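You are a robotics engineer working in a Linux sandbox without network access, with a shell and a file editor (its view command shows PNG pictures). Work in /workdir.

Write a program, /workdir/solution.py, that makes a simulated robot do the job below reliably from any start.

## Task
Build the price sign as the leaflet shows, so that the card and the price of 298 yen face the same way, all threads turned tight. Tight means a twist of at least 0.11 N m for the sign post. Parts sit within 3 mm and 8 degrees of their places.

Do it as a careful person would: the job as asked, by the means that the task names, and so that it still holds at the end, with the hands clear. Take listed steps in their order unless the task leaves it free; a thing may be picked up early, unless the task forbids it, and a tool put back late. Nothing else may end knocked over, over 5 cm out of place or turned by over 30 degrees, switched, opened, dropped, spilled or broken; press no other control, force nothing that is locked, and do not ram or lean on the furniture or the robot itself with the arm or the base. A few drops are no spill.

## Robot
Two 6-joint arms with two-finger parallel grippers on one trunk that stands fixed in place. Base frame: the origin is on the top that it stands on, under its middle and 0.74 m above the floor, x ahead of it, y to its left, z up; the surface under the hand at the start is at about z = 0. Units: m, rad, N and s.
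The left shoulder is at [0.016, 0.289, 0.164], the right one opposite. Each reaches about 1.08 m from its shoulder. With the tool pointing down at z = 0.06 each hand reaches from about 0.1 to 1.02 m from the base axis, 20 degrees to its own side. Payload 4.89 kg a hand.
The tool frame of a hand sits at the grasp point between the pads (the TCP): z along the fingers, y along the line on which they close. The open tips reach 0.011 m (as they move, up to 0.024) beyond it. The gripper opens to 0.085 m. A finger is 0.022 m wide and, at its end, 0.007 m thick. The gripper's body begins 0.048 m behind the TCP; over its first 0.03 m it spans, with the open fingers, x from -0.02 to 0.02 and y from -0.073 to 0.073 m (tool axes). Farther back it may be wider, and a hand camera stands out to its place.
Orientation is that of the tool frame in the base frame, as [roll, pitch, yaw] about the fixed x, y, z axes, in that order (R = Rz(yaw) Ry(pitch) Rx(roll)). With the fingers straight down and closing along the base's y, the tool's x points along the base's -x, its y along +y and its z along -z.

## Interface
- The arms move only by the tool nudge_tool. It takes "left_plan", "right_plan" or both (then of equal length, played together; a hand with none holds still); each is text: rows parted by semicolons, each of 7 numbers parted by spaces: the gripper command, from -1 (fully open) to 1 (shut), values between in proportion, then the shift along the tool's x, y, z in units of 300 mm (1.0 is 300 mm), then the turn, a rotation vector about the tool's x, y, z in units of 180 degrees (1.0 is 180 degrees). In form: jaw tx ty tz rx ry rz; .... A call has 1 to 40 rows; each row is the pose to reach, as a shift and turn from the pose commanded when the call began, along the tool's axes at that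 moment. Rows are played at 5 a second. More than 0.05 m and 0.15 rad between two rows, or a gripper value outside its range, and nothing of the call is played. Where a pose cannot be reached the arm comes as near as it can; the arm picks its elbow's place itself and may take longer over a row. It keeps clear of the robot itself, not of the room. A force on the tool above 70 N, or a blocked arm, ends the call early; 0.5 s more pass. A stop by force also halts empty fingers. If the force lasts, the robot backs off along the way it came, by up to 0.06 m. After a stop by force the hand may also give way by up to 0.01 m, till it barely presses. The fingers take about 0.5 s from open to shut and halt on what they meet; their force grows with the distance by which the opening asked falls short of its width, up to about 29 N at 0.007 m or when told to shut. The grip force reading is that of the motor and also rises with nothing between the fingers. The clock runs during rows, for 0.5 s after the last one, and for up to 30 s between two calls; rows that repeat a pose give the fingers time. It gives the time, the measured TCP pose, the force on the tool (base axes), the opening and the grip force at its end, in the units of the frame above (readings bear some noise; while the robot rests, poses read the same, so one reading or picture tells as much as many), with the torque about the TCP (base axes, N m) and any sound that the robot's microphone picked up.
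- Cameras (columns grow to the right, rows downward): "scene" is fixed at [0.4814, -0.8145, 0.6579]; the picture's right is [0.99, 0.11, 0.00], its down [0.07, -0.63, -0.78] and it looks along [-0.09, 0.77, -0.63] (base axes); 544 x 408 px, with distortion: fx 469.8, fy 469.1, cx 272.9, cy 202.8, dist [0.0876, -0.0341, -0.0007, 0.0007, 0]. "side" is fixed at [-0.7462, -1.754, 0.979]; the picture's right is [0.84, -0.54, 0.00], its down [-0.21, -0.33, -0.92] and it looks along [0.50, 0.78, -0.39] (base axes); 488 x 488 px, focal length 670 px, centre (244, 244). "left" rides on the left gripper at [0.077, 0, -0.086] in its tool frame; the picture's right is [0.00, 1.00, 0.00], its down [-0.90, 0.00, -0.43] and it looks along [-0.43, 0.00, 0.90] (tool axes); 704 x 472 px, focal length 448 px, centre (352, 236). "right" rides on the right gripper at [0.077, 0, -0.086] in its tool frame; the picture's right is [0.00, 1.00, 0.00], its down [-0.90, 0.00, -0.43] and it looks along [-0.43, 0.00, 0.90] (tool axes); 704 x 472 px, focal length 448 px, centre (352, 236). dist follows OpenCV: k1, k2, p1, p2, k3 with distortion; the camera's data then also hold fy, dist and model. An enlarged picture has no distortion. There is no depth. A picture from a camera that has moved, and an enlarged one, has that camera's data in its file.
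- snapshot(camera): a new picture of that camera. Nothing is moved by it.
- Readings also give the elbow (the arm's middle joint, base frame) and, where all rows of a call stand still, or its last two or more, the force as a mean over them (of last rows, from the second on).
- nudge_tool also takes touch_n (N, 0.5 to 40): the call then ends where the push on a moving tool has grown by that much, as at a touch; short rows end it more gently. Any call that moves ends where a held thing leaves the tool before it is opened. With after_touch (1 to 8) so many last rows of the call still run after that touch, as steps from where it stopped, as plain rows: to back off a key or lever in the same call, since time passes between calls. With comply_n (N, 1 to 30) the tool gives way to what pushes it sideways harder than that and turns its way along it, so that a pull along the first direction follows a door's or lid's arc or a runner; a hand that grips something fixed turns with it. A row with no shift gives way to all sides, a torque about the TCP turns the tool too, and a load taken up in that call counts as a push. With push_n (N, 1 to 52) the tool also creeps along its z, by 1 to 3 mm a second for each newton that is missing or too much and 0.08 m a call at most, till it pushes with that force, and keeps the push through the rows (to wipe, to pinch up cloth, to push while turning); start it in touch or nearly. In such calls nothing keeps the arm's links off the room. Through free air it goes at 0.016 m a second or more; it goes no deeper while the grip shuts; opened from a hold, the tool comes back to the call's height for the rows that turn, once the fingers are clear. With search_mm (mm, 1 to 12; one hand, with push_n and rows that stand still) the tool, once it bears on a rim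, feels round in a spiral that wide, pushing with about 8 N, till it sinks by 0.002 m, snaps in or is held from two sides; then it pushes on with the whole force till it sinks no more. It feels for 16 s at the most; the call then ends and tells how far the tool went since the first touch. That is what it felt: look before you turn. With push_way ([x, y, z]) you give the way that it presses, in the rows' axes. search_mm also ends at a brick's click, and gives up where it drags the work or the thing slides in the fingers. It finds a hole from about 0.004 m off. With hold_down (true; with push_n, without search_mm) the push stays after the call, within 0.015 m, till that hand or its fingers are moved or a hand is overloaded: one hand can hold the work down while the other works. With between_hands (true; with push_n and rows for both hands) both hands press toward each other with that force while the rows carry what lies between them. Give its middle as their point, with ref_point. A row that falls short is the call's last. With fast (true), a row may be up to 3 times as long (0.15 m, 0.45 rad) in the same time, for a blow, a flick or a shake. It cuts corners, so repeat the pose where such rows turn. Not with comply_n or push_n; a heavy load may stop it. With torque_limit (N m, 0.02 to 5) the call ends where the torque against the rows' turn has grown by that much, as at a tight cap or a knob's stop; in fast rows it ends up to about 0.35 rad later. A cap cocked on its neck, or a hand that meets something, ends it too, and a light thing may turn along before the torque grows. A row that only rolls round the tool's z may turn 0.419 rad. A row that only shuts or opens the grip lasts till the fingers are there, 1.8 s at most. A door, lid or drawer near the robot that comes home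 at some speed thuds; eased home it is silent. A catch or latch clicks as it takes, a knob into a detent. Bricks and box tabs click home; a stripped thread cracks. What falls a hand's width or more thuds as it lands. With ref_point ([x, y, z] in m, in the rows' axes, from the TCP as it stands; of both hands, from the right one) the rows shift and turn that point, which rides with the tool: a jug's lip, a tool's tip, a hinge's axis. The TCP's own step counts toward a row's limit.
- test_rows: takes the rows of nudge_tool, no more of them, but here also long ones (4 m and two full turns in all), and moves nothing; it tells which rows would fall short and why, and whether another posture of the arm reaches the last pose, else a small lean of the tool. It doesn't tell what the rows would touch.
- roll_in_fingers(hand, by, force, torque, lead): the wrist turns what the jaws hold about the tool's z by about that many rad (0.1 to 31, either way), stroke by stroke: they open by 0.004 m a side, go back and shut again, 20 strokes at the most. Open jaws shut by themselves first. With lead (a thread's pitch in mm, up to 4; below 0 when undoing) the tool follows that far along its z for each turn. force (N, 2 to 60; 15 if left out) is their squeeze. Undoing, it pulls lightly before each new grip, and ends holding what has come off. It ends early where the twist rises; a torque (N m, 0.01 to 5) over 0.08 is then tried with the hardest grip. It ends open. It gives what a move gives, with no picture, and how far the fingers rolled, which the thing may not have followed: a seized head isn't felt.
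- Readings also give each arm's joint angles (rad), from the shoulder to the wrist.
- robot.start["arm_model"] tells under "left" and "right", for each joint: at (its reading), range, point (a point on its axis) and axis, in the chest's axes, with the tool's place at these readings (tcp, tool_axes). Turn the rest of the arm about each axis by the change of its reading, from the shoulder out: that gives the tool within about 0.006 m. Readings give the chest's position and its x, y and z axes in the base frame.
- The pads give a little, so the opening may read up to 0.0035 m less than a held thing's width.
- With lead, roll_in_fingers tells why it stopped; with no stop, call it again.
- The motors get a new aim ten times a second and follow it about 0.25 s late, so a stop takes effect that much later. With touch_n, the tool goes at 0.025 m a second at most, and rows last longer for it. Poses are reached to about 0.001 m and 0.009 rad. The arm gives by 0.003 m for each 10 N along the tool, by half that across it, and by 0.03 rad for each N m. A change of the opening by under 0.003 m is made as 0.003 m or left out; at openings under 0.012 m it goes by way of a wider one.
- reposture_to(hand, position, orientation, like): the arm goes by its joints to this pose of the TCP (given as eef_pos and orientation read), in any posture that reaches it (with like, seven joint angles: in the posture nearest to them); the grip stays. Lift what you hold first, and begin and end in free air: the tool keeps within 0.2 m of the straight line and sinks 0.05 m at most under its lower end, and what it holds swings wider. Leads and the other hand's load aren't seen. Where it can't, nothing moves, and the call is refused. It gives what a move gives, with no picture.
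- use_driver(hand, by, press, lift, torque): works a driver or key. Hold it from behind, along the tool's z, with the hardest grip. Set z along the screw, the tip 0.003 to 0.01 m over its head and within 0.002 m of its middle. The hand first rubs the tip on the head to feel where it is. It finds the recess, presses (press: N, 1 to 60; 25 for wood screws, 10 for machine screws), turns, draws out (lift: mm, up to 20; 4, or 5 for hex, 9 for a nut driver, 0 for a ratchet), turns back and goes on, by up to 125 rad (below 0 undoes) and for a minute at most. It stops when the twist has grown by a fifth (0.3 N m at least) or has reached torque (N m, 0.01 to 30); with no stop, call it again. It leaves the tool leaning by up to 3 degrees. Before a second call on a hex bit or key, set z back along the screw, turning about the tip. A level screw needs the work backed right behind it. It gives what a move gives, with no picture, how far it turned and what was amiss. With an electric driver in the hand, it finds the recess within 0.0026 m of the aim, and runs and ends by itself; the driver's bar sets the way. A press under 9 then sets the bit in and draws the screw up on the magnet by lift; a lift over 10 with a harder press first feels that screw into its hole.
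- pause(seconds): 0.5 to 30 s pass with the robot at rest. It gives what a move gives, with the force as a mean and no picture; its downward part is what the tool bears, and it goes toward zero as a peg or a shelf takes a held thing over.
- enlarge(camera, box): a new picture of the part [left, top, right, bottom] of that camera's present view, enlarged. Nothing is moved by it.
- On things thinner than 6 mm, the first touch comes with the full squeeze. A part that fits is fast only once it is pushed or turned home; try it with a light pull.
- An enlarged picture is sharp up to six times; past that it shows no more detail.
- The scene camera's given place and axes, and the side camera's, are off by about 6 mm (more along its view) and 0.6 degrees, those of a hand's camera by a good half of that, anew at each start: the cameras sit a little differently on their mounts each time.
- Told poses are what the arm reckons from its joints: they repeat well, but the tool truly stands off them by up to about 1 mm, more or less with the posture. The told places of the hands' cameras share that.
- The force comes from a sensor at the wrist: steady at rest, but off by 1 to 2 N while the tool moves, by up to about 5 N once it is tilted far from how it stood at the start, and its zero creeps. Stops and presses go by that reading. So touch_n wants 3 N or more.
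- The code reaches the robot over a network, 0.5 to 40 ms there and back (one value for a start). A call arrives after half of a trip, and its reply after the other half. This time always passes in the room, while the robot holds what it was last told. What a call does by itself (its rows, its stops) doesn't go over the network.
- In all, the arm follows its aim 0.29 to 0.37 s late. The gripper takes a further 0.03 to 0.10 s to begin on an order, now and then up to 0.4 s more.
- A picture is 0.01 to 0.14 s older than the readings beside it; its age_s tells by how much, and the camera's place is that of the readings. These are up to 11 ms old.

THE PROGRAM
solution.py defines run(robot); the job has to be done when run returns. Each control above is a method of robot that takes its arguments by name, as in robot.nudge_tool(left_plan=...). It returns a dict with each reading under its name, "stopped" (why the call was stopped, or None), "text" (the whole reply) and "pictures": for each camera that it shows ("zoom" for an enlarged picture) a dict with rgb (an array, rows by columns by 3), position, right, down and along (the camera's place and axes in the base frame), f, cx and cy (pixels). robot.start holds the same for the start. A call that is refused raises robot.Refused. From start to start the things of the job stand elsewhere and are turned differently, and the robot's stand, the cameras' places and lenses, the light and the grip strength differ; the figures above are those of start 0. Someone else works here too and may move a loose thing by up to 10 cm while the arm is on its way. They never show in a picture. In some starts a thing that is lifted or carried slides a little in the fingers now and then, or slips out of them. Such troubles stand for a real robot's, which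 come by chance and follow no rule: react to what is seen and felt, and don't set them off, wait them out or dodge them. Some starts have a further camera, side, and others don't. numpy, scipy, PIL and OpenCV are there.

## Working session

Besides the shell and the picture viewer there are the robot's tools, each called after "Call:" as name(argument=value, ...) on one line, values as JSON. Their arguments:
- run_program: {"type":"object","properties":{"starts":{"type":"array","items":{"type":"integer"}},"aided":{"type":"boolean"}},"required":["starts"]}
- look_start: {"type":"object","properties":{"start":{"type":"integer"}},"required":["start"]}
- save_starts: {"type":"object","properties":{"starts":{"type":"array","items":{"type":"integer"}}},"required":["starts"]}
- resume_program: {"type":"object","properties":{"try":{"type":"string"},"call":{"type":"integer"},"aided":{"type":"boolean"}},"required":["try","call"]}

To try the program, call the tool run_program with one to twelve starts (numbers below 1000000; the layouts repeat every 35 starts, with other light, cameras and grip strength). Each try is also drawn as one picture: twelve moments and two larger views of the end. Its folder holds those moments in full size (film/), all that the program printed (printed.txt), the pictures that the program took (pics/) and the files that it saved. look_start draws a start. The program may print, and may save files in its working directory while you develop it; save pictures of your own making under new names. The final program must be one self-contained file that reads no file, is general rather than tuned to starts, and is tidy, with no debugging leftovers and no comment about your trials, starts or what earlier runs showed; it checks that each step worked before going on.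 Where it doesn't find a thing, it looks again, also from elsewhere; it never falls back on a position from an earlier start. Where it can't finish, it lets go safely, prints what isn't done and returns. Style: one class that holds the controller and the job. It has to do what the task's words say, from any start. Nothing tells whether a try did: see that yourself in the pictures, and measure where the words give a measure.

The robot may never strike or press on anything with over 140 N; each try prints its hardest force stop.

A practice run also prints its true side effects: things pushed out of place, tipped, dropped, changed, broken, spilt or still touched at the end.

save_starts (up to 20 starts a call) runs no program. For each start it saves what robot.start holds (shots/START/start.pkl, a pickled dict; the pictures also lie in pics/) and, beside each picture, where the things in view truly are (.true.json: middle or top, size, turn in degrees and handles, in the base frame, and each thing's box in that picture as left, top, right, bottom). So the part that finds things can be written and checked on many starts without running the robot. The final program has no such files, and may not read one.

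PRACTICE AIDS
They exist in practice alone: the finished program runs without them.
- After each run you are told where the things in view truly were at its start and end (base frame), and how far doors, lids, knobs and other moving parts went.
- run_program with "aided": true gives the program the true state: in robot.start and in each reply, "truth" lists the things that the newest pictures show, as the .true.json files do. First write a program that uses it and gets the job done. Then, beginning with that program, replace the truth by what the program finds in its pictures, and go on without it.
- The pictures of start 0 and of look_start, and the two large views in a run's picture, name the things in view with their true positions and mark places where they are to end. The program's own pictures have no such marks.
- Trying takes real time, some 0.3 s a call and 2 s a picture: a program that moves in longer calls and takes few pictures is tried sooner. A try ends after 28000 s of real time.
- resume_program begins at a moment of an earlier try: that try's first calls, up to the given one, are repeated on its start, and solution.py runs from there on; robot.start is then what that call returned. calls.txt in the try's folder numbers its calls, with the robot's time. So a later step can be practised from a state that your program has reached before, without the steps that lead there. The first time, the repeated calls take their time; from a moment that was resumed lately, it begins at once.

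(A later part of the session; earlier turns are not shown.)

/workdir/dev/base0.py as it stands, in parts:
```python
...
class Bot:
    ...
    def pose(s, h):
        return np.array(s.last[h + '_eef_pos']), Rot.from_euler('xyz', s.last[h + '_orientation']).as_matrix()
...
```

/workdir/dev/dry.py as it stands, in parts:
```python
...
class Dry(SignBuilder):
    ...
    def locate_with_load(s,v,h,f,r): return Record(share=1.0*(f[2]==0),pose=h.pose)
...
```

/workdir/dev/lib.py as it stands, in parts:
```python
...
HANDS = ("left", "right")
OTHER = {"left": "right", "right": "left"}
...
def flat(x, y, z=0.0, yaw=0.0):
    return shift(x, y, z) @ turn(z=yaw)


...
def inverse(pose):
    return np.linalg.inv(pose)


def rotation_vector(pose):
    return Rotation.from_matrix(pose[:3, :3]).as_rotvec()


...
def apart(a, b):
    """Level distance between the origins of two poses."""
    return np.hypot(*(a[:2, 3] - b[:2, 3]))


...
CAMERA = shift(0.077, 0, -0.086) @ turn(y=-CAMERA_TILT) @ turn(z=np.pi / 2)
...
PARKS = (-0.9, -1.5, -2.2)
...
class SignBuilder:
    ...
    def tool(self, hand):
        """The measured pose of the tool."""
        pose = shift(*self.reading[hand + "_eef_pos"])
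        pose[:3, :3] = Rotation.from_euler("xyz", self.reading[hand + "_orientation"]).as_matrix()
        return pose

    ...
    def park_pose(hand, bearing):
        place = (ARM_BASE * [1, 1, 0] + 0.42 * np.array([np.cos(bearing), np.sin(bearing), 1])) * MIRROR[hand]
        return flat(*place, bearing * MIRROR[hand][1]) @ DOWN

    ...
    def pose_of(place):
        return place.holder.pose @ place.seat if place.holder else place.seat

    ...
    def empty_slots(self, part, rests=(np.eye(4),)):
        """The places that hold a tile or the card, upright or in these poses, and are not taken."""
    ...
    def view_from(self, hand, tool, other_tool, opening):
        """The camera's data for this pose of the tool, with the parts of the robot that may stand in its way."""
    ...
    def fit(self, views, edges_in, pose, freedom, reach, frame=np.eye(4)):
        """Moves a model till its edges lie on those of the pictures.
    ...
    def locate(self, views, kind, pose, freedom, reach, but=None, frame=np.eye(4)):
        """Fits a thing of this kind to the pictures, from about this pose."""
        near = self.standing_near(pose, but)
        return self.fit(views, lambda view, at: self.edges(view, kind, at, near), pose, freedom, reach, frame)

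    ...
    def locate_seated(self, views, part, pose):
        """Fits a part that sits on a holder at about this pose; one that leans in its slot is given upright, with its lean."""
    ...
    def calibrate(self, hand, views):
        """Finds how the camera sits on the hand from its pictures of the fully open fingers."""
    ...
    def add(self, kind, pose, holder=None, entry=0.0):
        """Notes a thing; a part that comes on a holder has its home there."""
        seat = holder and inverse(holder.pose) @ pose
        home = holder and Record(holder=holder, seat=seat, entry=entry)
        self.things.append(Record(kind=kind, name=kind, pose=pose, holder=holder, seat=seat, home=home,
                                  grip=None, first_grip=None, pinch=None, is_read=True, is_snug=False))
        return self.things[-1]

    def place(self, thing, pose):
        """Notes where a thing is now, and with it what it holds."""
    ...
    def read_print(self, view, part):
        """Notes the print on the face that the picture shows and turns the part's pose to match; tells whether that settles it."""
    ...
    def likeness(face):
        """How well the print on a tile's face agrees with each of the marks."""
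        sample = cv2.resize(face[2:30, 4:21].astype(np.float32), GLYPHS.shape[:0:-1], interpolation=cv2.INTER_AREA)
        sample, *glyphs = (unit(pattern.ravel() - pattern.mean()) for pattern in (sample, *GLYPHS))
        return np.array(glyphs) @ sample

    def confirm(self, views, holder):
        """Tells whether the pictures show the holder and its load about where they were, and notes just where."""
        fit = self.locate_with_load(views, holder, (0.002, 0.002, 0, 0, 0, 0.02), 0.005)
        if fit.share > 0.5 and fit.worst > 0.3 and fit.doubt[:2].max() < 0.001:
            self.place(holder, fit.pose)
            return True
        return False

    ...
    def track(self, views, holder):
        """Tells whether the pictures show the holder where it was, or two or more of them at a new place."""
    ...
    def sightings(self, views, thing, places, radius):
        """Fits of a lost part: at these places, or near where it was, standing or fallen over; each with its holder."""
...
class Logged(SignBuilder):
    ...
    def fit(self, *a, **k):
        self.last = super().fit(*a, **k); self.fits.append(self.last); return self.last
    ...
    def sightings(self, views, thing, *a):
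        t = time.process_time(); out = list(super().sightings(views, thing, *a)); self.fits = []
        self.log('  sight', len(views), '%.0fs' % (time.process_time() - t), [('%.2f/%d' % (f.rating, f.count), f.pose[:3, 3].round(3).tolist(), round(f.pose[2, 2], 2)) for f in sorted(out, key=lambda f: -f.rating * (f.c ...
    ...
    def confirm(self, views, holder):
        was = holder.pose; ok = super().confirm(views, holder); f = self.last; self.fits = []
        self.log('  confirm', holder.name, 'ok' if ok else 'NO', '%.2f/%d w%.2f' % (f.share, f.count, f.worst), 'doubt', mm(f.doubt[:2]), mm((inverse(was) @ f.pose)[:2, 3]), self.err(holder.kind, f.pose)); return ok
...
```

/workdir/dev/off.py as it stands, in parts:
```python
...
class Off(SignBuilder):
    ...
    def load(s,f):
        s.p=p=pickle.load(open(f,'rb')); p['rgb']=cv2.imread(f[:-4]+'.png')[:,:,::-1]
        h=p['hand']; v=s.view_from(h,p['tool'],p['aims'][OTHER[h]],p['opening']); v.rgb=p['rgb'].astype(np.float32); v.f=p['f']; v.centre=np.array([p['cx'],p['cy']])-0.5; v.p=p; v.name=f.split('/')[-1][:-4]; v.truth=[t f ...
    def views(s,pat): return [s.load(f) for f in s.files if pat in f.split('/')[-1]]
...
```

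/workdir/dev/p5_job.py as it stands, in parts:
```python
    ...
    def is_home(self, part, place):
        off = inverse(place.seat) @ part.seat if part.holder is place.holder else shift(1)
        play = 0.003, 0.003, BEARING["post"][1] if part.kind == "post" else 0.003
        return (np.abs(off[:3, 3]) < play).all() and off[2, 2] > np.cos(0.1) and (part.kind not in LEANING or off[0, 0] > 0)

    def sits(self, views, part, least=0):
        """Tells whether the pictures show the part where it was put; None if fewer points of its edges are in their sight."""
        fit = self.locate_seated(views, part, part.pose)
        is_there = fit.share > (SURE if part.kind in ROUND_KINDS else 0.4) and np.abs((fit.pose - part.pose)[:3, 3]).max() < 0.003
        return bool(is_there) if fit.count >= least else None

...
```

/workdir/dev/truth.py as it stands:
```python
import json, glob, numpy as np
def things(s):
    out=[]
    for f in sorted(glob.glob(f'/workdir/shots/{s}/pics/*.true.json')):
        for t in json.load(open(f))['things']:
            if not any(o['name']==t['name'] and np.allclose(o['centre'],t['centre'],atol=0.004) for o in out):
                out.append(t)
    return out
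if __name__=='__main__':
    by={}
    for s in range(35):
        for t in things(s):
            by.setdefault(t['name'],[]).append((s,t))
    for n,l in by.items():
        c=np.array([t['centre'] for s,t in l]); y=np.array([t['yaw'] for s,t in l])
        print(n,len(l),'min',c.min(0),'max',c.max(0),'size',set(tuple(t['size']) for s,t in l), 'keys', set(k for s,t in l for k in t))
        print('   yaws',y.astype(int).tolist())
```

View /workdir/dev/m_466b.png

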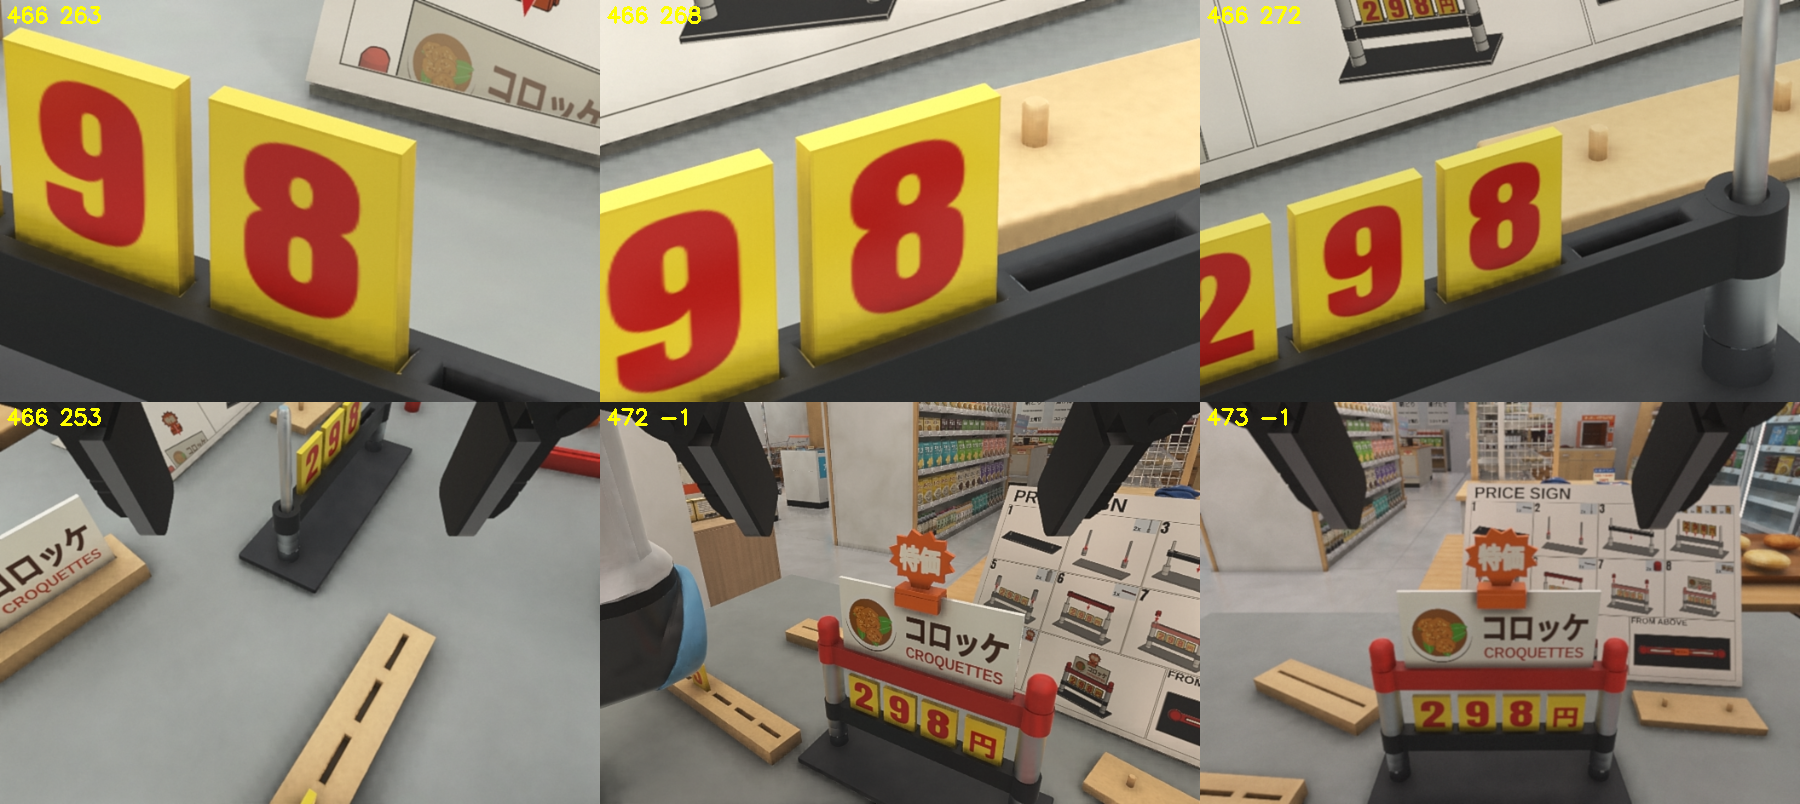

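```bash
cd /workdir; sed -n 1,45p dev/p4_see.py; sed -n '/def fit(/,/def locate_on_table/p' dev/p4_see.py; sed -n '/def calibrate/,/def locate_with_load/p' dev/p4_see.py;  sed -n '/def look_down/,/def vantages/p' dev/p4_find.py; sed -n '/def survey/,/def confirm/p' dev/p4_find.py;  sed -n '/def read_print/,/^    def [a-z_]*(self, v*[^i]/p' dev/p4_find.py | head -40; cat runs/063_start466/pics/248_left.json
```

```text
    # ------------------------------------------------------------------ pictures

    def picture(self, hand, window=None):
        """A new picture from the hand's camera, or an enlarged part of one."""
        if window is None:
            data = self.robot.snapshot(camera=hand)["pictures"][hand]
        else:
            data = self.robot.enlarge(camera=hand, box=[int(value) for value in window])["pictures"]["zoom"]
        view = self.view_from(hand, self.tool(hand), self.tool(OTHER[hand]), self.opening(hand))
        view.rgb, view.f, view.centre = data["rgb"].astype(np.float32), data["f"], np.array([data["cx"], data["cy"]]) - 0.5
        return view

    def close_up(self, hand, points):
        """An enlarged picture of the points."""
        pixels = self.project(self.view_from(hand, self.tool(hand), self.tool(OTHER[hand]), 0), points)
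        half = PICTURE_SIZE / 2 * np.clip((np.ptp(pixels, axis=0) / PICTURE_SIZE).max() * 1.15 + 0.03, 0.2, 1)
        middle = np.clip((pixels.min(0) + pixels.max(0)) / 2, half, PICTURE_SIZE - half)
        return self.picture(hand, [*(middle - half), *(middle + half)])

    def view_from(self, hand, tool, other_tool, opening):
        """The camera's data for this pose of the tool, with the parts of the robot that may stand in its way."""
        tip = self.tip_reach(opening)
        fingers = np.array([box(length, width, tip - back, tip - front, y=side * (opening / 2 + inner + width / 2))
                            for length, inner, width, back, front in FINGER for side in (-1, 1)])
        own, other = self.arm_shape(hand, tool), self.arm_shape(OTHER[hand], other_tool)
        spheres = [TRUNK, self.hand_shape(other_tool, self.opening(OTHER[hand]))]
        spheres += ([own.near, own.middle] if own else []) + ([other.near, other.middle, other.far] if other else [])
        return Record(hand=hand, tool=tool, fingers=fingers, spheres=np.vstack(spheres), masks=None,
                      f=FOCAL_LENGTH, centre=PICTURE_SIZE / 2)

    def camera(self, view):
        return view.tool @ self.mounts[view.hand]

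    def project(self, view, points):
        """Columns and rows at which the points show."""
        local = moved(inverse(self.camera(view)), points)
        return local[..., :2] / np.maximum(local[..., 2:], 1e-3) * view.f + view.centre

    def colours(self, view, pixels):
        """Red, green and blue at these pixels, with the camera's colour cast taken out."""
        where = np.moveaxis(pixels[..., ::-1], -1, 0)
        planes = [map_coordinates(view.rgb[..., i], where, order=1, mode="nearest") for i in range(3)]
        return np.stack(planes, -1) / self.greys[view.hand]

    @staticmethod
    def fit(self, views, edges_in, pose, freedom, reach, frame=np.eye(4)):
        """Moves a model till its edges lie on those of the pictures.

        freedom: how far it may be off along and about the axes of a frame in it. Gives the pose, the share
        of the edges that were found there, that of the first piece's worst side, their number, and how uncertain each
        of the six values remains.
        """
        freedom, values, start = np.array(freedom, float), np.zeros(6), pose

        def posed(values):
            return start @ frame @ shift(*values[:3] * freedom[:3]) @ turn(*values[3:] * freedom[3:]) @ inverse(frame)
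        for reach in np.geomspace(reach, 0.0008, 2 + int(np.log2(reach / 0.0008) * 1.3)).tolist() + [0.0008]:
            pose = posed(values)
            sets = [(view, points, *self.find_edges(view, pose, tint, points, ways, reach), piece, tint not in ("any", "dim"))
                    for view in views for piece, (tint, points, ways) in enumerate(edges_in(view, pose)) if len(points)]
            if not sets:
                return Record(pose=start, share=0.0, worst=0.0, count=0, doubt=freedom)
            falls = np.concatenate([entry[4] for entry in sets])
            widths, pieces, telling = np.vstack([np.tile(entry[5:], (len(entry[4]), 1)) for entry in sets]).T

            def misses(values):
                return np.concatenate([((self.project(view, moved(posed(values), points)) - found) * normals).sum(1)
                                       for view, points, found, normals, *_ in sets])
            miss = misses(values)
            slopes = np.stack([(misses(values + 0.01 * axis) - miss) / 0.01 for axis in np.eye(6)], 1)
            change = np.zeros(6)
            for scale in (1, 0.6, 0.4, 0.25, 0.25):
                spread = np.maximum(scale * widths, 0.5)
                weights = np.clip(falls / FAINT - 0.5, 0, 1) / (1 + ((miss + slopes @ change) / spread) ** 2) ** 2 / spread
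                stiffness = slopes.T @ (slopes * weights[:, None]) + np.eye(6)
                change = -np.linalg.solve(stiffness, slopes.T @ (weights * miss) + values)
            values, miss = values + change, miss + slopes @ change
        found = (falls > FAINT) & (np.abs(miss) < np.maximum(widths, 1.3))
        facing = np.concatenate([np.arctan2(*entry[3].T) for entry in sets])
        sides = (pieces * 4 + np.round(facing * 2 / np.pi) % 4).astype(int)
        sizes = np.bincount(sides)[sides]
        weights = telling * np.minimum(sizes, 6) / sizes
        worst = min((found[sides == side].mean() for side in range(4) if (sides == side).sum() > 9), default=1.0)
        return Record(pose=posed(values), share=weights @ found / max(weights.sum(), 1), worst=worst, count=telling.sum(),
                      doubt=np.sqrt(np.diag(np.linalg.inv(stiffness))) * freedom)

    def standing_near(self, pose, but):
        return [thing for thing in self.things if thing is not but and apart(thing.pose, pose) < 0.4]

    def locate(self, views, kind, pose, freedom, reach, but=None, frame=np.eye(4)):
        """Fits a thing of this kind to the pictures, from about this pose."""
        near = self.standing_near(pose, but)
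        return self.fit(views, lambda view, at: self.edges(view, kind, at, near), pose, freedom, reach, frame)

    def locate_on_table(self, views, kind, pose, play, reach, but=None, loose=0.0):
    def calibrate(self, hand, views):
        """Finds how the camera sits on the hand from its pictures of the fully open fingers."""
        greys = [view.rgb[(view.rgb.min(2) > 70) & (np.ptp(view.rgb, axis=2) < 0.25 * view.rgb.max(2))] for view in views]
        self.greys[hand] = np.median(np.vstack(greys), axis=0)
        groups, shares = [], np.linspace(0, 1, 12)[:, None]
        for tint, *ends in FINGER_EDGES:
            for side, (a, b) in ((1, ends), (-1, ends[::-1])):
                a, b = np.multiply([a, b], [1e-3, side * 1e-3, 1e-3])
                groups.append((tint, a + shares * (b - a), np.tile(unit(b - a), (12, 1))))

        def edges_in(view, pose):
            shown = [np.abs(2 * self.project(view, moved(pose, points)) - PICTURE_SIZE) < PICTURE_SIZE - 12 for _, points, _ in groups]
            return [(tint, points[ok], ways[ok]) for (tint, points, ways), ok in zip(groups, np.all(shown, 2))]
        views = [Record(**{**vars(view), "tool": np.eye(4)}) for view in views]
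        fits = []
        for guess in sorted(product((0, 0.0045, -0.0045, 0.009, -0.009), repeat=3), key=np.linalg.norm)[:57]:
            fits.append(self.fit(views, edges_in, shift(*guess), [0.004] * 3 + [0.008] * 3, 0.006))
            if fits[-1].share > 0.85:
                break
        result = max(fits, key=lambda fit: fit.share)
        if result.share > 0.6:
            self.mounts[hand] = inverse(result.pose) @ self.mounts[hand]
        return result.share > 0.6

    def locate_with_load(self, views, holder, freedom, reach, guess=None):
    def look_down(self, hand):
        """Pictures of the hand's half of the table from above; they also tell how its camera sits."""
        views, fingers, side = [], [], MIRROR[hand][1]
        for x, y, yaw in SURVEY:
            self.travel(hand, flat(x, y * side, 0.52, yaw * side) @ turn(y=CAMERA_TILT) @ DOWN @ shift(*-CAMERA[:3, 3]))
            views.append(self.picture(hand))
            fingers += [self.picture(hand, window) for window in FINGER_WINDOWS if len(views) < 3]
        if not self.calibrate(hand, views + fingers):
            raise Trouble(f"the {hand} camera does not show its fingers as it should")
        self.park(hand)
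        return views

    def on_pegs(self, views):
        """The fits of those posts on the peg block that are not known yet, the surest first."""
        seats = [self.the("peg block").pose @ shift(x, 0, 0.012) for x in PEGS]
        fits = [self.locate_on_table(views, "post", seat, 0.002, 0.004) for seat in seats
                if all(apart(seat, thing.pose) > 0.02 for thing in self.things if thing.kind == "post")]
        return sorted((fit for fit in fits if fit.count > 20), key=lambda fit: -fit.share)

    def survey(self):
        """Finds everything on the table and reads the tiles and the card."""
        for hand in HANDS:
            self.go(hand, self.at_height(self.aim[hand], 0.4))
        self.park("left")
        views, found = self.look_down("right") + self.look_down("left"), {}
        for kind, count in STOCK.items():
            for _ in range(count):
                for _ in chain([None], self.more_views(views, np.array([0.3, 0, 0]))):
                    area = FAR_SIDE if kind == "leaflet" else TABLE
                    fits = self.on_pegs(views) if kind == "post" else self.search(views, kind, np.eye(4), area, None, 40)
                    if fits and fits[0].share > (0.4 if kind == "leaflet" else SURE):
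                        break
                else:
                    raise Trouble(f"a {kind} is nowhere to be seen")
                found[kind] = self.add(kind, fits[0].pose, found["peg block"] if kind == "post" else None, 0.014)
        self.sign, self.headroom = found["foot"], 0.12
        tiles = [self.add("tile", found["tile rack"].pose @ shift(x, 0, 0.006), found["tile rack"], 0.014) for x in RACK_SLOTS]
        self.read(tiles)
        self.read([self.add("card", found["card rack"].pose @ shift(z=0.006), found["card rack"], 0.014)])
        for tile, index in zip(tiles, linear_sum_assignment([-self.likeness(tile.print) for tile in tiles])[1]):
            tile.name = f"tile {MARKS[index]}"

    def read(self, parts):
        """Looks at flat parts that stand in a row, or at a part that has fallen, till it is known which way each faces."""
        unread, before = list(parts), []
        front, read_face = (UP, self.read_slots) if parts[0].kind in RAILS else ((0, -1, 0), self.read_print)
        for part in parts:
            part.is_read = False
        for _ in range(6):
            points = np.vstack([moved(part.pose, PRINTS[part.kind][::4, ::4].reshape(-1, 3)) for part in unread])
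            before.append(self.close_up(self.go_and_look(points, unread[0].pose[:3, :3] @ front, before), points))
            unread = [part for part in unread if not read_face(before[-1], part)]
            if not unread:
                return
        raise Trouble(f"it cannot be seen which way the {parts[0].kind} faces")

    def read_slots(self, view, rail):
        """Turns the rail's pose over if the side taken for its top has no slots; tells whether the picture shows that side."""
        fitted = Record(kind=rail.kind, pose=self.locate_on_table([view], rail.kind, rail.pose, 0.002, 0.004, rail).pose)
        top = moved(fitted.pose, PRINTS[rail.kind])
        seen = self.in_sight(view, top.reshape(-1, 3), self.standing_near(rail.pose, rail) + [fitted]).reshape(top.shape[:2]).all(0)
        rail.is_read = seen.sum() > 11
        if rail.is_read:
            rows = self.colours(view, self.project(view, top[:, seen]))[..., 0].mean(1)
            if rows[4:9].min() > 0.9 * min(rows[:3].max(), rows[-3:].max()):
                self.place(rail, rail.pose @ shift(z=0.022) @ turn(x=np.pi))
        return rail.is_read

    def read_print(self, view, part):
        """Notes the print on the face that the picture shows and turns the part's pose to match; tells whether that settles it."""
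        fit = max((self.locate([view], part.kind, part.pose, (0.002, 0.001, 0.0005, 0.01, 0.005, 0.01), reach, part)
                   for reach in (0.003, 0.008)), key=lambda fit: fit.share)
        face = moved(fit.pose, PRINTS[part.kind])
        if (fit.share < 0.3 or self.in_sight(view, face.reshape(-1, 3), self.standing_near(part.pose, part)).mean() < 0.85
                or moved(inverse(part.pose), self.camera(view)[:3, 3])[1] > 0):
            return False
        colours = self.colours(view, self.project(view, face))
        part.print = np.clip(3 - 4 * colours[..., 1] / np.percentile(colours[..., 1], 85), 0, 1)
        if part.print.mean() < 0.04:
            self.place(part, part.pose @ turn(z=np.pi))
            return part.pose[2, 1] > 0.3
        if part.kind == "card":
            # The golden croquettes are pictured left of the text.
            yellow, part.is_read = self.tint(colours, "yellow"), True
            is_upright = yellow[:, :9].mean() > yellow[:, -9:].mean()
        else:
            likeness = self.likeness(part.print)
            part.is_read = likeness.max() > 0.7 and part.name in ("tile", f"tile {MARKS[likeness.argmax()]}")
            is_upright = part.print[:12].mean() > 0.04 or likeness.max() > 0.5
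        if not is_upright:
            self.place(part, self.upended(part))
        return part.is_read or not is_upright

    def upended(self, part):
        """The pose of a flat part with its top and bottom edges changed over."""
        return part.pose @ shift(z=self.corners(part.kind)[:, 2].max()) @ turn(y=np.pi)

    @staticmethod
    def likeness(face):
        """How well the print on a tile's face agrees with each of the marks."""
        sample = cv2.resize(face[2:30, 4:21].astype(np.float32), GLYPHS.shape[:0:-1], interpolation=cv2.INTER_AREA)
        sample, *glyphs = (unit(pattern.ravel() - pattern.mean()) for pattern in (sample, *GLYPHS))
        return np.array(glyphs) @ sample

    def confirm(self, views, holder):
        """Tells whether the pictures show the holder and its load about where they were, and notes just where."""
        fit = self.locate_with_load(views, holder, (0.002, 0.002, 0, 0, 0, 0.02), 0.005)
        if fit.share > 0.5 and fit.worst > 0.3 and fit.doubt[:2].max() < 0.001:
            self.place(holder, fit.pose)
            return True
        return False

    def align(self, view, holder, least_share):
        """Corrects the place that a picture was taken from by a holder whose own is known; tells whether it shows there."""
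        fit = self.locate_with_load([view], holder, (0.002, 0.002, 0.001, 0, 0, 0.005), 0.004)
        if fit.share > least_share:
            view.tool = holder.pose @ inverse(fit.pose) @ view.tool
        return fit.share > least_share

    def track(self, views, holder):
        """Tells whether the pictures show the holder where it was, or two or more of them at a new place."""
        if self.confirm(views, holder):
            return True
        if len(views) < 2:
            return False
        last = holder.pose

        def best_fit(guesses):
            fits = [self.locate_with_load(views, holder, (0.008, 0.008, 0, 0, 0, 0.08), 0.012, guess) for guess in guesses]
            return max(fits, key=lambda fit: fit.share * (fit.count > 20)).pose
        found = self.search(views, holder.kind, np.eye(4), (last[:2, 3] - 0.28, last[:2, 3] + 0.28), holder, 14)[:3]
        pose = best_fit([last] + [fit.pose @ turn(z=np.pi * (fit.pose[:3, 0] @ last[:3, 0] < 0)) for fit in found])
        # A holder whose ends are hidden looks much the same further along.
        self.place(holder, best_fit(pose @ shift(along) for along in (0, 0.022, -0.022, 0.044, -0.044)))
        if self.confirm(views, holder):
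            return True
        self.place(holder, last)
        return False

    def seek_holder(self, holder, views):
        for _ in chain([None], self.more_views(views, holder.pose[:3, 3].copy())):
            if views and self.track(views, holder):
                return
        raise Trouble(f"the {holder.name} is nowhere to be seen")

    def oddness(self, thing, pose):
        """How much speaks against the thing resting at this pose: some if it would float, all if it would cut into something."""
        points = moved(pose, self.corners(thing.kind, 0.003))
        points = points[self.distance_to(Record(kind=thing.kind, pose=pose), points) < 0.0003]
        gaps = np.min([self.distance_to(other, points) for other in self.things if other is not thing], 0)
        least = min(gaps.min(), points[:, 2].min())
        return 1.0 if least < -0.003 or (gaps < -0.0015).mean() > 0.015 else 0.25 * (least > 0.003)

    def sightings(self, views, thing, places, radius):
        """Fits of a lost part: at these places, or near where it was, standing or fallen over; each with its holder."""
        for place in places:
            for rise in [0] if thing.kind in LEANING else np.arange(0, place.entry + 0.004, 0.008):
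                fit = self.locate_seated(views, thing, shift(z=rise) @ self.pose_of(place))
                fit.holder, fit.rating = place.holder, fit.share + 0.05 - rise
                yield fit
            for cocked in COCKED.get(thing.kind, ()):
                freedom = 0.004, 0.0007, 0.002, 0.03, 0.08, 0.02
                fit = self.locate(views, thing.kind, self.pose_of(place) @ cocked, freedom, 0.006, thing, shift(z=0.02))
                fit.holder, fit.rating = None, fit.share
                yield fit
        area = np.clip(thing.pose[:2, 3] + [[-radius], [radius]], *TABLE)
        rests = [np.eye(4)] * (thing.kind != "card") + [turn(z=yaw) @ rest for rest in FALLEN.get(thing.kind, ()) for yaw in (0, np.pi)]
        for rest, level in product(rests, (0, 0.011, 0.02)):
            for level_fit in self.search(views, thing.kind, shift(z=level) @ rest, area, thing, 4 if stands(rest) else 2):
                fits = [level_fit]
                if (not stands(rest) or thing.kind in RAILS) and len(views) > 1:
                    fits.append(self.locate_on_table(views, thing.kind, level_fit.pose, 0.005, 0.008, thing, 0.005))
                for fit in fits:
                    fit.holder, fit.rating = None, fit.share - 0.06 * (fit is not level_fit) + min(level_fit.score - 0.3, 0)
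                    fit.rating -= self.oddness(thing, fit.pose)
                    yield fit

    def seek(self, thing, places=()):
        """Finds a part that is not where it was thought to be, and makes sure of it from a second side."""
        views, checked = [], []
        places = [place for place in places if apart(self.pose_of(place), thing.pose) < 0.25]
        for holder in dict.fromkeys(place.holder for place in places):
            self.seek_holder(holder, views)
        explorer = self.more_views(views, thing.pose[:3, 3].copy())
        for _ in range(12):
            fits = [fit for fit in self.sightings(views, thing, places, 0.15 + 0.04 * len(views)) if fit.count > 25] if views else []
            fit = max(fits, key=lambda fit: fit.rating, default=None)
            if fit and fit.rating > 0.35:
                points = moved(fit.pose, self.corners(thing.kind))
                witnesses = sum(self.in_sight(view, points, self.standing_near(fit.pose, thing)).mean() > 0.5 for view in views)
                if fit.rating > SURE and witnesses > 1:
                    thing.holder = fit.holder
                    return self.place(thing, fit.pose)
                if sum(np.linalg.norm(points.mean(0) - spot) < 0.04 for spot in checked) < 2:
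                    checked.append(points.mean(0))
                    views.append(self.picture(self.go_and_look(points + 0.003 * UP, UP, views, thing)))
                    continue
            next(explorer, None)
        raise Trouble(f"the {thing.name} is nowhere to be seen")
    def survey(self):
        """Finds everything on the table and reads the tiles and the card."""
        for hand in HANDS:
            self.go(hand, self.at_height(self.aim[hand], 0.4))
        self.park("left")
        views, found = self.look_down("right") + self.look_down("left"), {}
        for kind, count in STOCK.items():
            for _ in range(count):
                for _ in chain([None], self.more_views(views, np.array([0.3, 0, 0]))):
                    area = FAR_SIDE if kind == "leaflet" else TABLE
                    fits = self.on_pegs(views) if kind == "post" else self.search(views, kind, np.eye(4), area, None, 40)
                    if fits and fits[0].share > (0.4 if kind == "leaflet" else SURE):
                        break
                else:
                    raise Trouble(f"a {kind} is nowhere to be seen")
                found[kind] = self.add(kind, fits[0].pose, found["peg block"] if kind == "post" else None, 0.014)
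        self.sign, self.headroom = found["foot"], 0.12
        tiles = [self.add("tile", found["tile rack"].pose @ shift(x, 0, 0.006), found["tile rack"], 0.014) for x in RACK_SLOTS]
        self.read(tiles)
        self.read([self.add("card", found["card rack"].pose @ shift(z=0.006), found["card rack"], 0.014)])
        for tile, index in zip(tiles, linear_sum_assignment([-self.likeness(tile.print) for tile in tiles])[1]):
            tile.name = f"tile {MARKS[index]}"

    def read(self, parts):
        """Looks at flat parts that stand in a row, or at a part that has fallen, till it is known which way each faces."""
        unread, before = list(parts), []
        front, read_face = (UP, self.read_slots) if parts[0].kind in RAILS else ((0, -1, 0), self.read_print)
        for part in parts:
            part.is_read = False
        for _ in range(6):
            points = np.vstack([moved(part.pose, PRINTS[part.kind][::4, ::4].reshape(-1, 3)) for part in unread])
            before.append(self.close_up(self.go_and_look(points, unread[0].pose[:3, :3] @ front, before), points))
            unread = [part for part in unread if not read_face(before[-1], part)]
            if not unread:
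                return
        raise Trouble(f"it cannot be seen which way the {parts[0].kind} faces")

    def read_slots(self, view, rail):
        """Turns the rail's pose over if the side taken for its top has no slots; tells whether the picture shows that side."""
        fitted = Record(kind=rail.kind, pose=self.locate_on_table([view], rail.kind, rail.pose, 0.002, 0.004, rail).pose)
        top = moved(fitted.pose, PRINTS[rail.kind])
        seen = self.in_sight(view, top.reshape(-1, 3), self.standing_near(rail.pose, rail) + [fitted]).reshape(top.shape[:2]).all(0)
        rail.is_read = seen.sum() > 11
        if rail.is_read:
            rows = self.colours(view, self.project(view, top[:, seen]))[..., 0].mean(1)
            if rows[4:9].min() > 0.9 * min(rows[:3].max(), rows[-3:].max()):
                self.place(rail, rail.pose @ shift(z=0.022) @ turn(x=np.pi))
        return rail.is_read

    def read_print(self, view, part):
        """Notes the print on the face that the picture shows and turns the part's pose to match; tells whether that settles it."""
        fit = max((self.locate([view], part.kind, part.pose, (0.002, 0.001, 0.0005, 0.01, 0.005, 0.01), reach, part)
                   for reach in (0.003, 0.008)), key=lambda fit: fit.share)
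        face = moved(fit.pose, PRINTS[part.kind])
        if (fit.share < 0.3 or self.in_sight(view, face.reshape(-1, 3), self.standing_near(part.pose, part)).mean() < 0.85
                or moved(inverse(part.pose), self.camera(view)[:3, 3])[1] > 0):
            return False
        colours = self.colours(view, self.project(view, face))
        part.print = np.clip(3 - 4 * colours[..., 1] / np.percentile(colours[..., 1], 85), 0, 1)
        if part.print.mean() < 0.04:
            self.place(part, part.pose @ turn(z=np.pi))
            return part.pose[2, 1] > 0.3
        if part.kind == "card":
            # The golden croquettes are pictured left of the text.
            yellow, part.is_read = self.tint(colours, "yellow"), True
            is_upright = yellow[:, :9].mean() > yellow[:, -9:].mean()
        else:
            likeness = self.likeness(part.print)
            part.is_read = likeness.max() > 0.7 and part.name in ("tile", f"tile {MARKS[likeness.argmax()]}")
            is_upright = part.print[:12].mean() > 0.04 or likeness.max() > 0.5
        if not is_upright:
            self.place(part, self.upended(part))
        return part.is_read or not is_upright

    def upended(self, part):
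        """The pose of a flat part with its top and bottom edges changed over."""
        return part.pose @ shift(z=self.corners(part.kind)[:, 2].max()) @ turn(y=np.pi)

    @staticmethod
    def likeness(face):
        """How well the print on a tile's face agrees with each of the marks."""
        sample = cv2.resize(face[2:30, 4:21].astype(np.float32), GLYPHS.shape[:0:-1], interpolation=cv2.INTER_AREA)
        sample, *glyphs = (unit(pattern.ravel() - pattern.mean()) for pattern in (sample, *GLYPHS))
        return np.array(glyphs) @ sample

    def confirm(self, views, holder):
    def read_print(self, view, part):
        """Notes the print on the face that the picture shows and turns the part's pose to match; tells whether that settles it."""
        fit = max((self.locate([view], part.kind, part.pose, (0.002, 0.001, 0.0005, 0.01, 0.005, 0.01), reach, part)
                   for reach in (0.003, 0.008)), key=lambda fit: fit.share)
        face = moved(fit.pose, PRINTS[part.kind])
        if (fit.share < 0.3 or self.in_sight(view, face.reshape(-1, 3), self.standing_near(part.pose, part)).mean() < 0.85
                or moved(inverse(part.pose), self.camera(view)[:3, 3])[1] > 0):
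            return False
        colours = self.colours(view, self.project(view, face))
        part.print = np.clip(3 - 4 * colours[..., 1] / np.percentile(colours[..., 1], 85), 0, 1)
        if part.print.mean() < 0.04:
            self.place(part, part.pose @ turn(z=np.pi))
            return part.pose[2, 1] > 0.3
        if part.kind == "card":
            # The golden croquettes are pictured left of the text.
            yellow, part.is_read = self.tint(colours, "yellow"), True
            is_upright = yellow[:, :9].mean() > yellow[:, -9:].mean()
        else:
            likeness = self.likeness(part.print)
            part.is_read = likeness.max() > 0.7 and part.name in ("tile", f"tile {MARKS[likeness.argmax()]}")
            is_upright = part.print[:12].mean() > 0.04 or likeness.max() > 0.5
        if not is_upright:
            self.place(part, self.upended(part))
        return part.is_read or not is_upright

    def upended(self, part):
{"position": [0.3641, 0.0687, 0.2511], "right": [0.9998, -0.0006, -0.019], "down": [0.0077, -0.9007, 0.4343], "along": [-0.0173, -0.4343, -0.9005], "f": 448.2, "cx": 352.0, "cy": 236.0, "age_s": 0.021}
```

```bash
cd /workdir/dev; cat > t80.py <<'E'
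import sys,glob,json; sys.path[:0]=['/workdir/dev']
from dry import *
def V(d,run,n):
    f=glob.glob(f'/workdir/runs/{run}/pics/{n:03d}_*.png')[0]; j=json.load(open(f[:-4]+'.json')); h=f[:-4].split('_')[-1]
    if h=='zoom': h=d.lasth
    d.lasth=h
    C=np.eye(4); C[:3,:3]=Rotation.from_matrix(np.c_[j['right'],j['down'],j['along']]).as_matrix(); C[:3,3]=j['position']
    v=d.view_from(h,C@inverse(CAMERA),d.park_pose(OTHER[h],PARKS[0]),d.op)
    v.rgb=cv2.imread(f)[:,:,::-1].astype(np.float32); v.f=j['f']; v.centre=np.array([j['cx'],j['cy']])-0.5; return v
def make(run):
    st=int(run.split('start')[1]); d=Dry(st%35); d.op=0.085
    ns=[int(f.split('/')[-1][:3]) for f in sorted(glob.glob(f'/workdir/runs/{run}/pics/*.png'))][4:]
    d.ns=ns; d.sv=[]
    for h,grp in (('right',ns[:8]),('left',ns[8:16])):
        vs=[V(d,run,n) for n in grp]; d.calibrate(h,vs); d.sv+=[v for v in vs if v.f<460]
    return d
def build(d,x,y,upto):
    d.things=[]; d.sign=d.add('foot',flat(x,y,0,-np.pi/2))
    for s in d.steps[:upto]: d.add('tile' if 'tile' in s.name else s.name,d.sign.pose@s.seat,d.sign,s.entry).name=s.name
def show(tag,fit,ref): print(tag,'share %.2f/%d w%.2f'%(fit.share,fit.count,fit.worst),'off',((fit.pose-ref)[:3,3]*1000).round(1),'doubt',(fit.doubt[:2]*1000).round(2))
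if __name__=='__main__':
    run='063_start466'; d=make(run)
    for h in HANDS: m=d.mounts[h]@inverse(CAMERA); print(h,(m[:3,3]*1000).round(1),np.degrees(rotation_vector(m)).round(2))
    for n,upto,op in ((51,0,.008),(122,1,.008),(179,2,.016),(202,3,.005),(220,4,.005),(239,5,.005),(248,5,.019),(253,5,.085),(258,5,.085),(261,5,.085)):
        build(d,.3595,.0112,upto); d.op=op; show(f'sign {n}',d.locate_with_load.__func__(d,[V(d,run,n)],d.sign,(0.002,0.002,0,0,0,0.02),0.005) if 0 else SignBuilder.locate_with_load(d,[V(d,run,n)],d.sign,(0.002,0.002,0,0,0,0.02),0.005),d.sign.pose)
    for n,upto,op in ((210,4,.019),(229,5,.019),(248,6,.019),(258,6,.085),(261,6,.085),(263,6,.085),(268,6,.085)):
        build(d,.3595,.0112,upto); d.op=op; t=d.things[-1]; v=V(d,run,n); show(f'tile {n}',d.locate_seated([v],t,t.pose),t.pose)
        if n>262: print(d.read_print(v,t),d.likeness(t.print).round(2)); [show(' free '+q.name,d.locate([v],'tile',q.pose,(.002,.001,.002,.03,.03,.02),.004,q),q.pose) for q in d.things[-2:]]
E
time python3 t80.py
```

```text
left [-0.1  2.1  1.4] [ 0.08 -0.09 -0.17]
right [-0.6  4.5  0.7] [-0.   -0.21 -0.29]
sign 51 share 0.99/197 w0.94 off [ 1.  -0.1  0. ] doubt [0.06 0.05]
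sign 122 share 0.96/96 w0.70 off [1.2 0.2 0. ] doubt [0.09 0.14]
sign 179 share 0.96/126 w1.00 off [0.1 0.5 0. ] doubt [0.06 0.07]
sign 202 share 0.43/115 w0.95 off [0.6 0.8 0. ] doubt [0.06 0.09]
sign 220 share 0.92/55 w1.00 off [0.9 1.4 0. ] doubt [0.13 0.06]
sign 239 share 1.00/54 w1.00 off [0.4 4.3 0. ] doubt [0.13 0.07]
sign 248 share 1.00/88 w1.00 off [0.5 1.3 0. ] doubt [0.22 0.06]
sign 253 share 0.84/158 w0.92 off [0.3 1.3 0. ] doubt [0.12 0.1 ]
sign 258 share 1.00/130 w1.00 off [0.2 1.4 0. ] doubt [0.1  0.07]
sign 261 share 0.96/186 w1.00 off [0.1 1.8 0. ] doubt [0.09 0.05]
tile 210 share 0.89/27 w0.70 off [ 0.8 -0.7  0. ] doubt [0.17 0.31]
tile 229 share 0.95/39 w0.86 off [-0.5  0.2  0. ] doubt [0.16 0.21]
tile 248 share 0.98/33 w0.94 off [0.7 0.9 0. ] doubt [0.17 0.27]
tile 258 share 1.00/41 w1.00 off [0.2 2.3 0. ] doubt [0.21 0.27]
tile 261 share 0.89/27 w1.00 off [ 0.3  1.9 -0. ] doubt [0.23 0.42]
tile 263 share 1.00/41 w1.00 off [1.3 2.2 0. ] doubt [0.05 0.24]
True [ 0.16  0.42  0.88  0.57 -0.16]
 free tile 9 share 1.00/40 w1.00 off [0.4 1.3 0.7] doubt [0.63 0.84]
 free tile 8 share 1.00/41 w1.00 off [0.8 1.9 0.4] doubt [0.45 0.8 ]
tile 268 share 1.00/41 w1.00 off [1.5 1.3 0. ] doubt [0.05 0.24]
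True [ 0.18  0.42  0.85  0.59 -0.16]
 free tile 9 share 1.00/26 w1.00 off [0.4 2.  1.5] doubt [0.47 0.93]
 free tile 8 share 1.00/41 w1.00 off [1.1 1.6 0.5] doubt [0.47 0.8 ]
real	0m4.406s
user	0m4.313s
sys	0m0.180s
```

```bash
cd /workdir/dev; cat > t81.py <<'E'
from t80 import *
run='063_start466'; d=make(run); build(d,.3597,.0125,6); t=d.things[-1]; t.holder=d.sign
rack=d.add('tile rack',flat(.229,.268,0,np.radians(-93)))
d.op=.085; views=[V(d,run,n) for n in (251,253,256,258,261)]
pl=[p for p in d.empty_slots(t)[::2] if apart(d.pose_of(p),t.pose)<.25]
for k in (3,4,5):
    fits=sorted([f for f in d.sightings(views[:k],t,pl,0.15+0.04*k) if f.count>25],key=lambda f:-f.rating)[:3]
    print(k,[('%.2f/%d'%(f.rating,f.count),f.pose[:3,3].round(4).tolist(),rotation_vector(f.pose).round(2).tolist(),f.holder and f.holder.name) for f in fits])
t.holder=fits[0].holder; d.place(t,fits[0].pose)
for n in (263,266,268): print(d.read_print(V(d,run,n),t))
E
cat > t82.py <<'E'
from t80 import *
T={455:(.3095,-.0395,-.039),456:(.3095,.11,.11),457:(.3595,.111,.111),458:(.3594,.0105,.01),459:(.359,.109,.108),460:(.3597,.1103,.11),461:(.36,.11,.111),462:(.358,.11,.108),463:(.3594,.0105,.012),464:(.36,.0602,.06),465:(.36,-.0906,-.09),467:(.3594,.011,.011),468:(.36,.0102,.01),469:(.3594,.0102,.009),470:(.3593,.1106,.111),471:(.3593,-.0896,-.09),473:(.36,.0097,.007),474:(.363,.109,.111),475:(.3596,.0605,.059),476:(.359,.0108,.01)}
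for st in map(int,sys.argv[1:] or T):
    x,y,fy=T[st]; run=glob.glob(f'/workdir/runs/06[23]_start{st}')[0].split('/')[-1]; d=make(run); out=[]
    for n in d.ns[-11:]:
        v=V(d,run,n); p=v.tool[:3,3]
        if np.hypot(p[0]-x,p[1]-y)>0.05 or p[2]<.27: continue
        build(d,x,y,13); d.op=0.01; v=V(d,run,n); f=SignBuilder.locate_with_load(d,[v],d.sign,(0.002,0.002,0,0,0,0.02),0.005)
        c=d.things[-1]; g=d.locate_seated([v],c,c.pose)
        out.append('z%.0f t%+.1f s%+.1f(%.2f) c%+.1f(%.1f)'%(p[2]*1000,1000*(p[1]-y),1000*(f.pose[1,3]-y),f.doubt[0]*1000,1000*(g.pose[1,3]-y),g.doubt[0]*1000))
    build(d,x,y,14); d.op=.085; v=V(d,run,d.ns[-1]); fit=SignBuilder.locate_with_load(d,[v],d.sign,(0.002,0.002,0.001,0,0,0.005),0.004); v.tool=d.sign.pose@inverse(fit.pose)@v.tool; c=d.things[-1]; g=d.locate_seated([v],c,c.pose)
    print(st,'flag %+.1f seen %+.1f (%.2f)'%(1000*(fy-y),1000*(g.pose[1,3]-y),g.share),' | '.join(out[:3]),flush=True)
E
(python3 t81.py > a.txt 2>&1 &); time timeout 100 python3 t82.py; cat a.txt
```

```text
455 flag +0.5 seen -0.0 (0.94) z321 t-0.2 s+1.3(0.26) c+4.6(0.2) | z318 t+2.4 s+1.0(0.17) c+0.3(0.2) | z318 t+2.4 s+1.0(0.17) c+0.3(0.2)
456 flag +0.0 seen -0.7 (0.89) z317 t+1.7 s+1.3(0.26) c+0.2(0.2) | z316 t+0.4 s+1.3(0.16) c+0.6(0.2) | z316 t+0.4 s+1.4(0.16) c+0.6(0.2)
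457 flag +0.0 seen -0.0 (0.67) z271 t+0.4 s+0.5(0.19) c-0.8(0.1) | z320 t+1.8 s+0.3(0.27) c+1.3(0.1) | z318 t+1.0 s+0.2(0.21) c+1.2(0.1)
458 flag -0.5 seen +0.2 (0.83) z319 t-1.3 s-0.9(0.24) c-2.1(0.2) | z318 t-1.1 s-0.7(0.16) c+0.0(0.2) | z318 t-1.1 s-0.6(0.16) c+0.1(0.2)
459 flag -1.0 seen -0.3 (0.76) z271 t+1.1 s+0.9(0.42) c-0.8(0.3) | z271 t+0.6 s+1.0(0.27) c+1.2(0.2) | z318 t+1.8 s-0.6(0.22) c-2.5(0.2)
460 flag -0.3 seen -0.9 (0.79) z318 t+0.1 s-0.3(0.24) c+0.1(0.1) | z315 t-0.5 s-0.4(0.16) c+0.2(0.1) | z315 t-0.6 s-0.5(0.16) c+0.1(0.1)
461 flag +1.0 seen +0.3 (0.86) z271 t+1.6 s+1.3(0.18) c+1.0(0.3) | z318 t+1.4 s-0.0(0.25) c+0.7(0.1) | z316 t+0.4 s-0.2(0.16) c+0.4(0.1)
462 flag -2.0 seen -1.3 (0.74) z271 t-1.4 s+0.2(0.19) c-0.7(0.4) | z317 t+1.9 s-1.3(0.27) c+2.8(0.2) | z316 t-1.4 s-1.4(0.16) c-1.3(0.2)
463 flag +1.5 seen +1.3 (0.81) z318 t-0.4 s-0.3(0.24) c-1.2(0.2) | z317 t+1.2 s-0.3(0.16) c-0.8(0.1) | z317 t+1.1 s-0.4(0.16) c-0.8(0.1)
464 flag -0.2 seen +0.0 (0.75) z271 t+0.2 s-1.2(0.36) c-0.2(0.5) | z316 t+0.3 s+0.5(0.27) c-1.3(0.2) | z316 t+1.2 s+0.1(0.18) c+0.0(0.2)
465 flag +0.6 seen +1.3 (0.83) z319 t+2.1 s-1.1(0.25) c+1.6(0.2) | z314 t+0.4 s-1.6(0.24) c-1.1(0.2) | z323 t+2.4 s-1.1(0.16) c-1.0(0.2)
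467 flag +0.0 seen +0.7 (0.71) z270 t+0.6 s-1.9(0.18) c+4.4(0.2) | z318 t-2.0 s+0.2(0.23) c-0.9(0.3) | z316 t+0.2 s+0.3(0.16) c+0.1(0.2)
468 flag -0.2 seen -0.2 (0.82) z270 t-0.9 s-0.6(0.20) c-2.9(0.2) | z319 t-0.4 s-0.5(0.25) c-1.1(0.1) | z317 t-0.7 s-0.4(0.16) c-0.8(0.1)
469 flag -1.2 seen -1.2 (0.80) z271 t-1.2 s-0.6(0.17) c+0.1(1.9) | z318 t+0.7 s+0.3(0.27) c+1.0(0.1) | z317 t+0.1 s+0.5(0.17) c+0.4(0.1)
470 flag +0.4 seen -0.1 (0.76) z271 t+1.6 s+1.5(0.32) c-0.7(0.1) | z319 t+2.5 s+1.4(0.27) c-0.1(0.1) | z317 t+1.9 s+1.6(0.14) c-0.1(0.1)
471 flag -0.4 seen -0.4 (0.86) z313 t+10.0 s-0.8(0.16) c-0.3(0.2)
473 flag -2.7 seen -1.3 (0.67) z317 t+0.2 s-2.0(0.29) c-1.7(0.2) | z316 t-2.0 s-2.0(0.16) c-1.0(0.1) | z316 t-2.0 s-2.1(0.16) c-0.8(0.1)
474 flag +2.0 seen +1.0 (0.74) z318 t+1.4 s+2.2(0.24) c+2.1(0.2) | z317 t+3.1 s+2.0(0.15) c+1.0(0.2) | z317 t+3.1 s+2.1(0.15) c+1.2(0.2)
475 flag -1.5 seen -1.2 (0.73) z271 t+0.7 s+0.3(0.20) c-0.7(0.8) | z318 t-0.1 s-0.5(0.27) c+0.5(0.2) | z316 t-1.0 s-0.5(0.16) c-0.1(0.2)
476 flag -0.8 seen -1.2 (0.68) z318 t-0.0 s-0.8(0.24) c-2.5(0.2) | z316 t-0.8 s-0.8(0.19) c-0.8(0.2) | z316 t-0.8 s-0.9(0.19) c-0.9(0.2)
3 [('0.92/29', [0.3601, -0.0236, 0.0685], [-0.73, -0.76, -1.42], None), ('0.65/31', [0.3599, -0.0273, 0.0701], [-0.82, -0.84, -1.39], None), ('0.56/94', [0.2243, 0.1693, 0.0058], [-0.03, -0.07, -1.61], None)]
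4 [('1.00/60', [0.3597, -0.0078, 0.056], [-0.0, -0.0, -1.57], 'foot'), ('0.88/52', [0.3601, -0.0148, 0.0582], [-0.13, -0.15, -1.58], None), ('0.81/96', [0.3595, -0.0241, 0.0716], [-0.83, -0.83, -1.4], None)]
5 [('0.97/97', [0.3599, -0.0078, 0.056], [-0.0, -0.0, -1.56], 'foot'), ('0.70/92', [0.3596, -0.0174, 0.0636], [-0.26, -0.21, -1.51], None), ('0.70/97', [0.3612, -0.0224, 0.0704], [-0.76, -0.72, -1.42], None)]
True
True
True
real	1m32.992s
user	1m23.082s
sys	0m0.615s
```

```bash
cd /workdir/dev; cat > t83.py <<'E'
from t80 import *
S=SignBuilder
for m in ('confirm','locate_with_load','sits'): setattr(Dry,m,getattr(S,m))
run='063_start466'; d=make(run); build(d,.3597,.0125,5); d.op=.005
print(d.confirm([V(d,run,239)],d.sign),d.sign.pose[:2,3].round(4)); p0=d.sign.pose
s=d.steps[5]; s.holder=d.sign; t=d.add('tile',d.sign.pose@s.seat,d.sign,s.entry); t.name=s.name; d.op=.019; v=[V(d,run,248)]
print('sits',d.sits(v,t)); show('tile',d.locate_seated(v,t,t.pose),t.pose)
print('confirm',d.confirm(v,d.sign),d.sign.pose[:2,3].round(4),'sits',d.sits(v,t)); d.place(d.sign,p0)
rack=d.add('tile rack',flat(.229,.268,0,np.radians(-93)))
d.op=.085; views=[V(d,run,n) for n in (251,253,256,258,261)]
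print(d.confirm(views[:1],rack),d.track(views[:1],d.sign),d.track(views[:2],d.sign),d.sign.pose[:2,3].round(4))
pl=[p for p in d.empty_slots(t)[::2] if apart(d.pose_of(p),t.pose)<.25]
fits=sorted([f for f in d.sightings(views,t,pl,0.35) if f.count>25],key=lambda f:-f.rating)[:3]
print([('%.2f/%d'%(f.rating,f.count),f.pose[:3,3].round(4).tolist(),rotation_vector(f.pose).round(2).tolist(),f.holder and f.holder.name) for f in fits])
t.holder=fits[0].holder; d.place(t,fits[0].pose)
for n in (263,266,268): print(d.read_print(V(d,run,n),t))
print(d.is_home(t,s))
E
time python3 t83.py
```

```text
True [0.3599 0.0155]
sits False
tile share 1.00/38 w1.00 off [ 0.9 -3.4  0. ] doubt [0.17 0.24]
confirm True [0.36   0.0127] sits True
False False True [0.3597 0.0125]
[('0.97/97', [0.3599, -0.0078, 0.056], [-0.0, -0.0, -1.56], 'foot'), ('0.70/92', [0.3596, -0.0174, 0.0635], [-0.26, -0.21, -1.51], None), ('0.70/97', [0.3612, -0.0224, 0.0704], [-0.76, -0.72, -1.42], None)]
True
True
True
True
real	0m22.148s
user	0m30.894s
sys	0m0.200s
```

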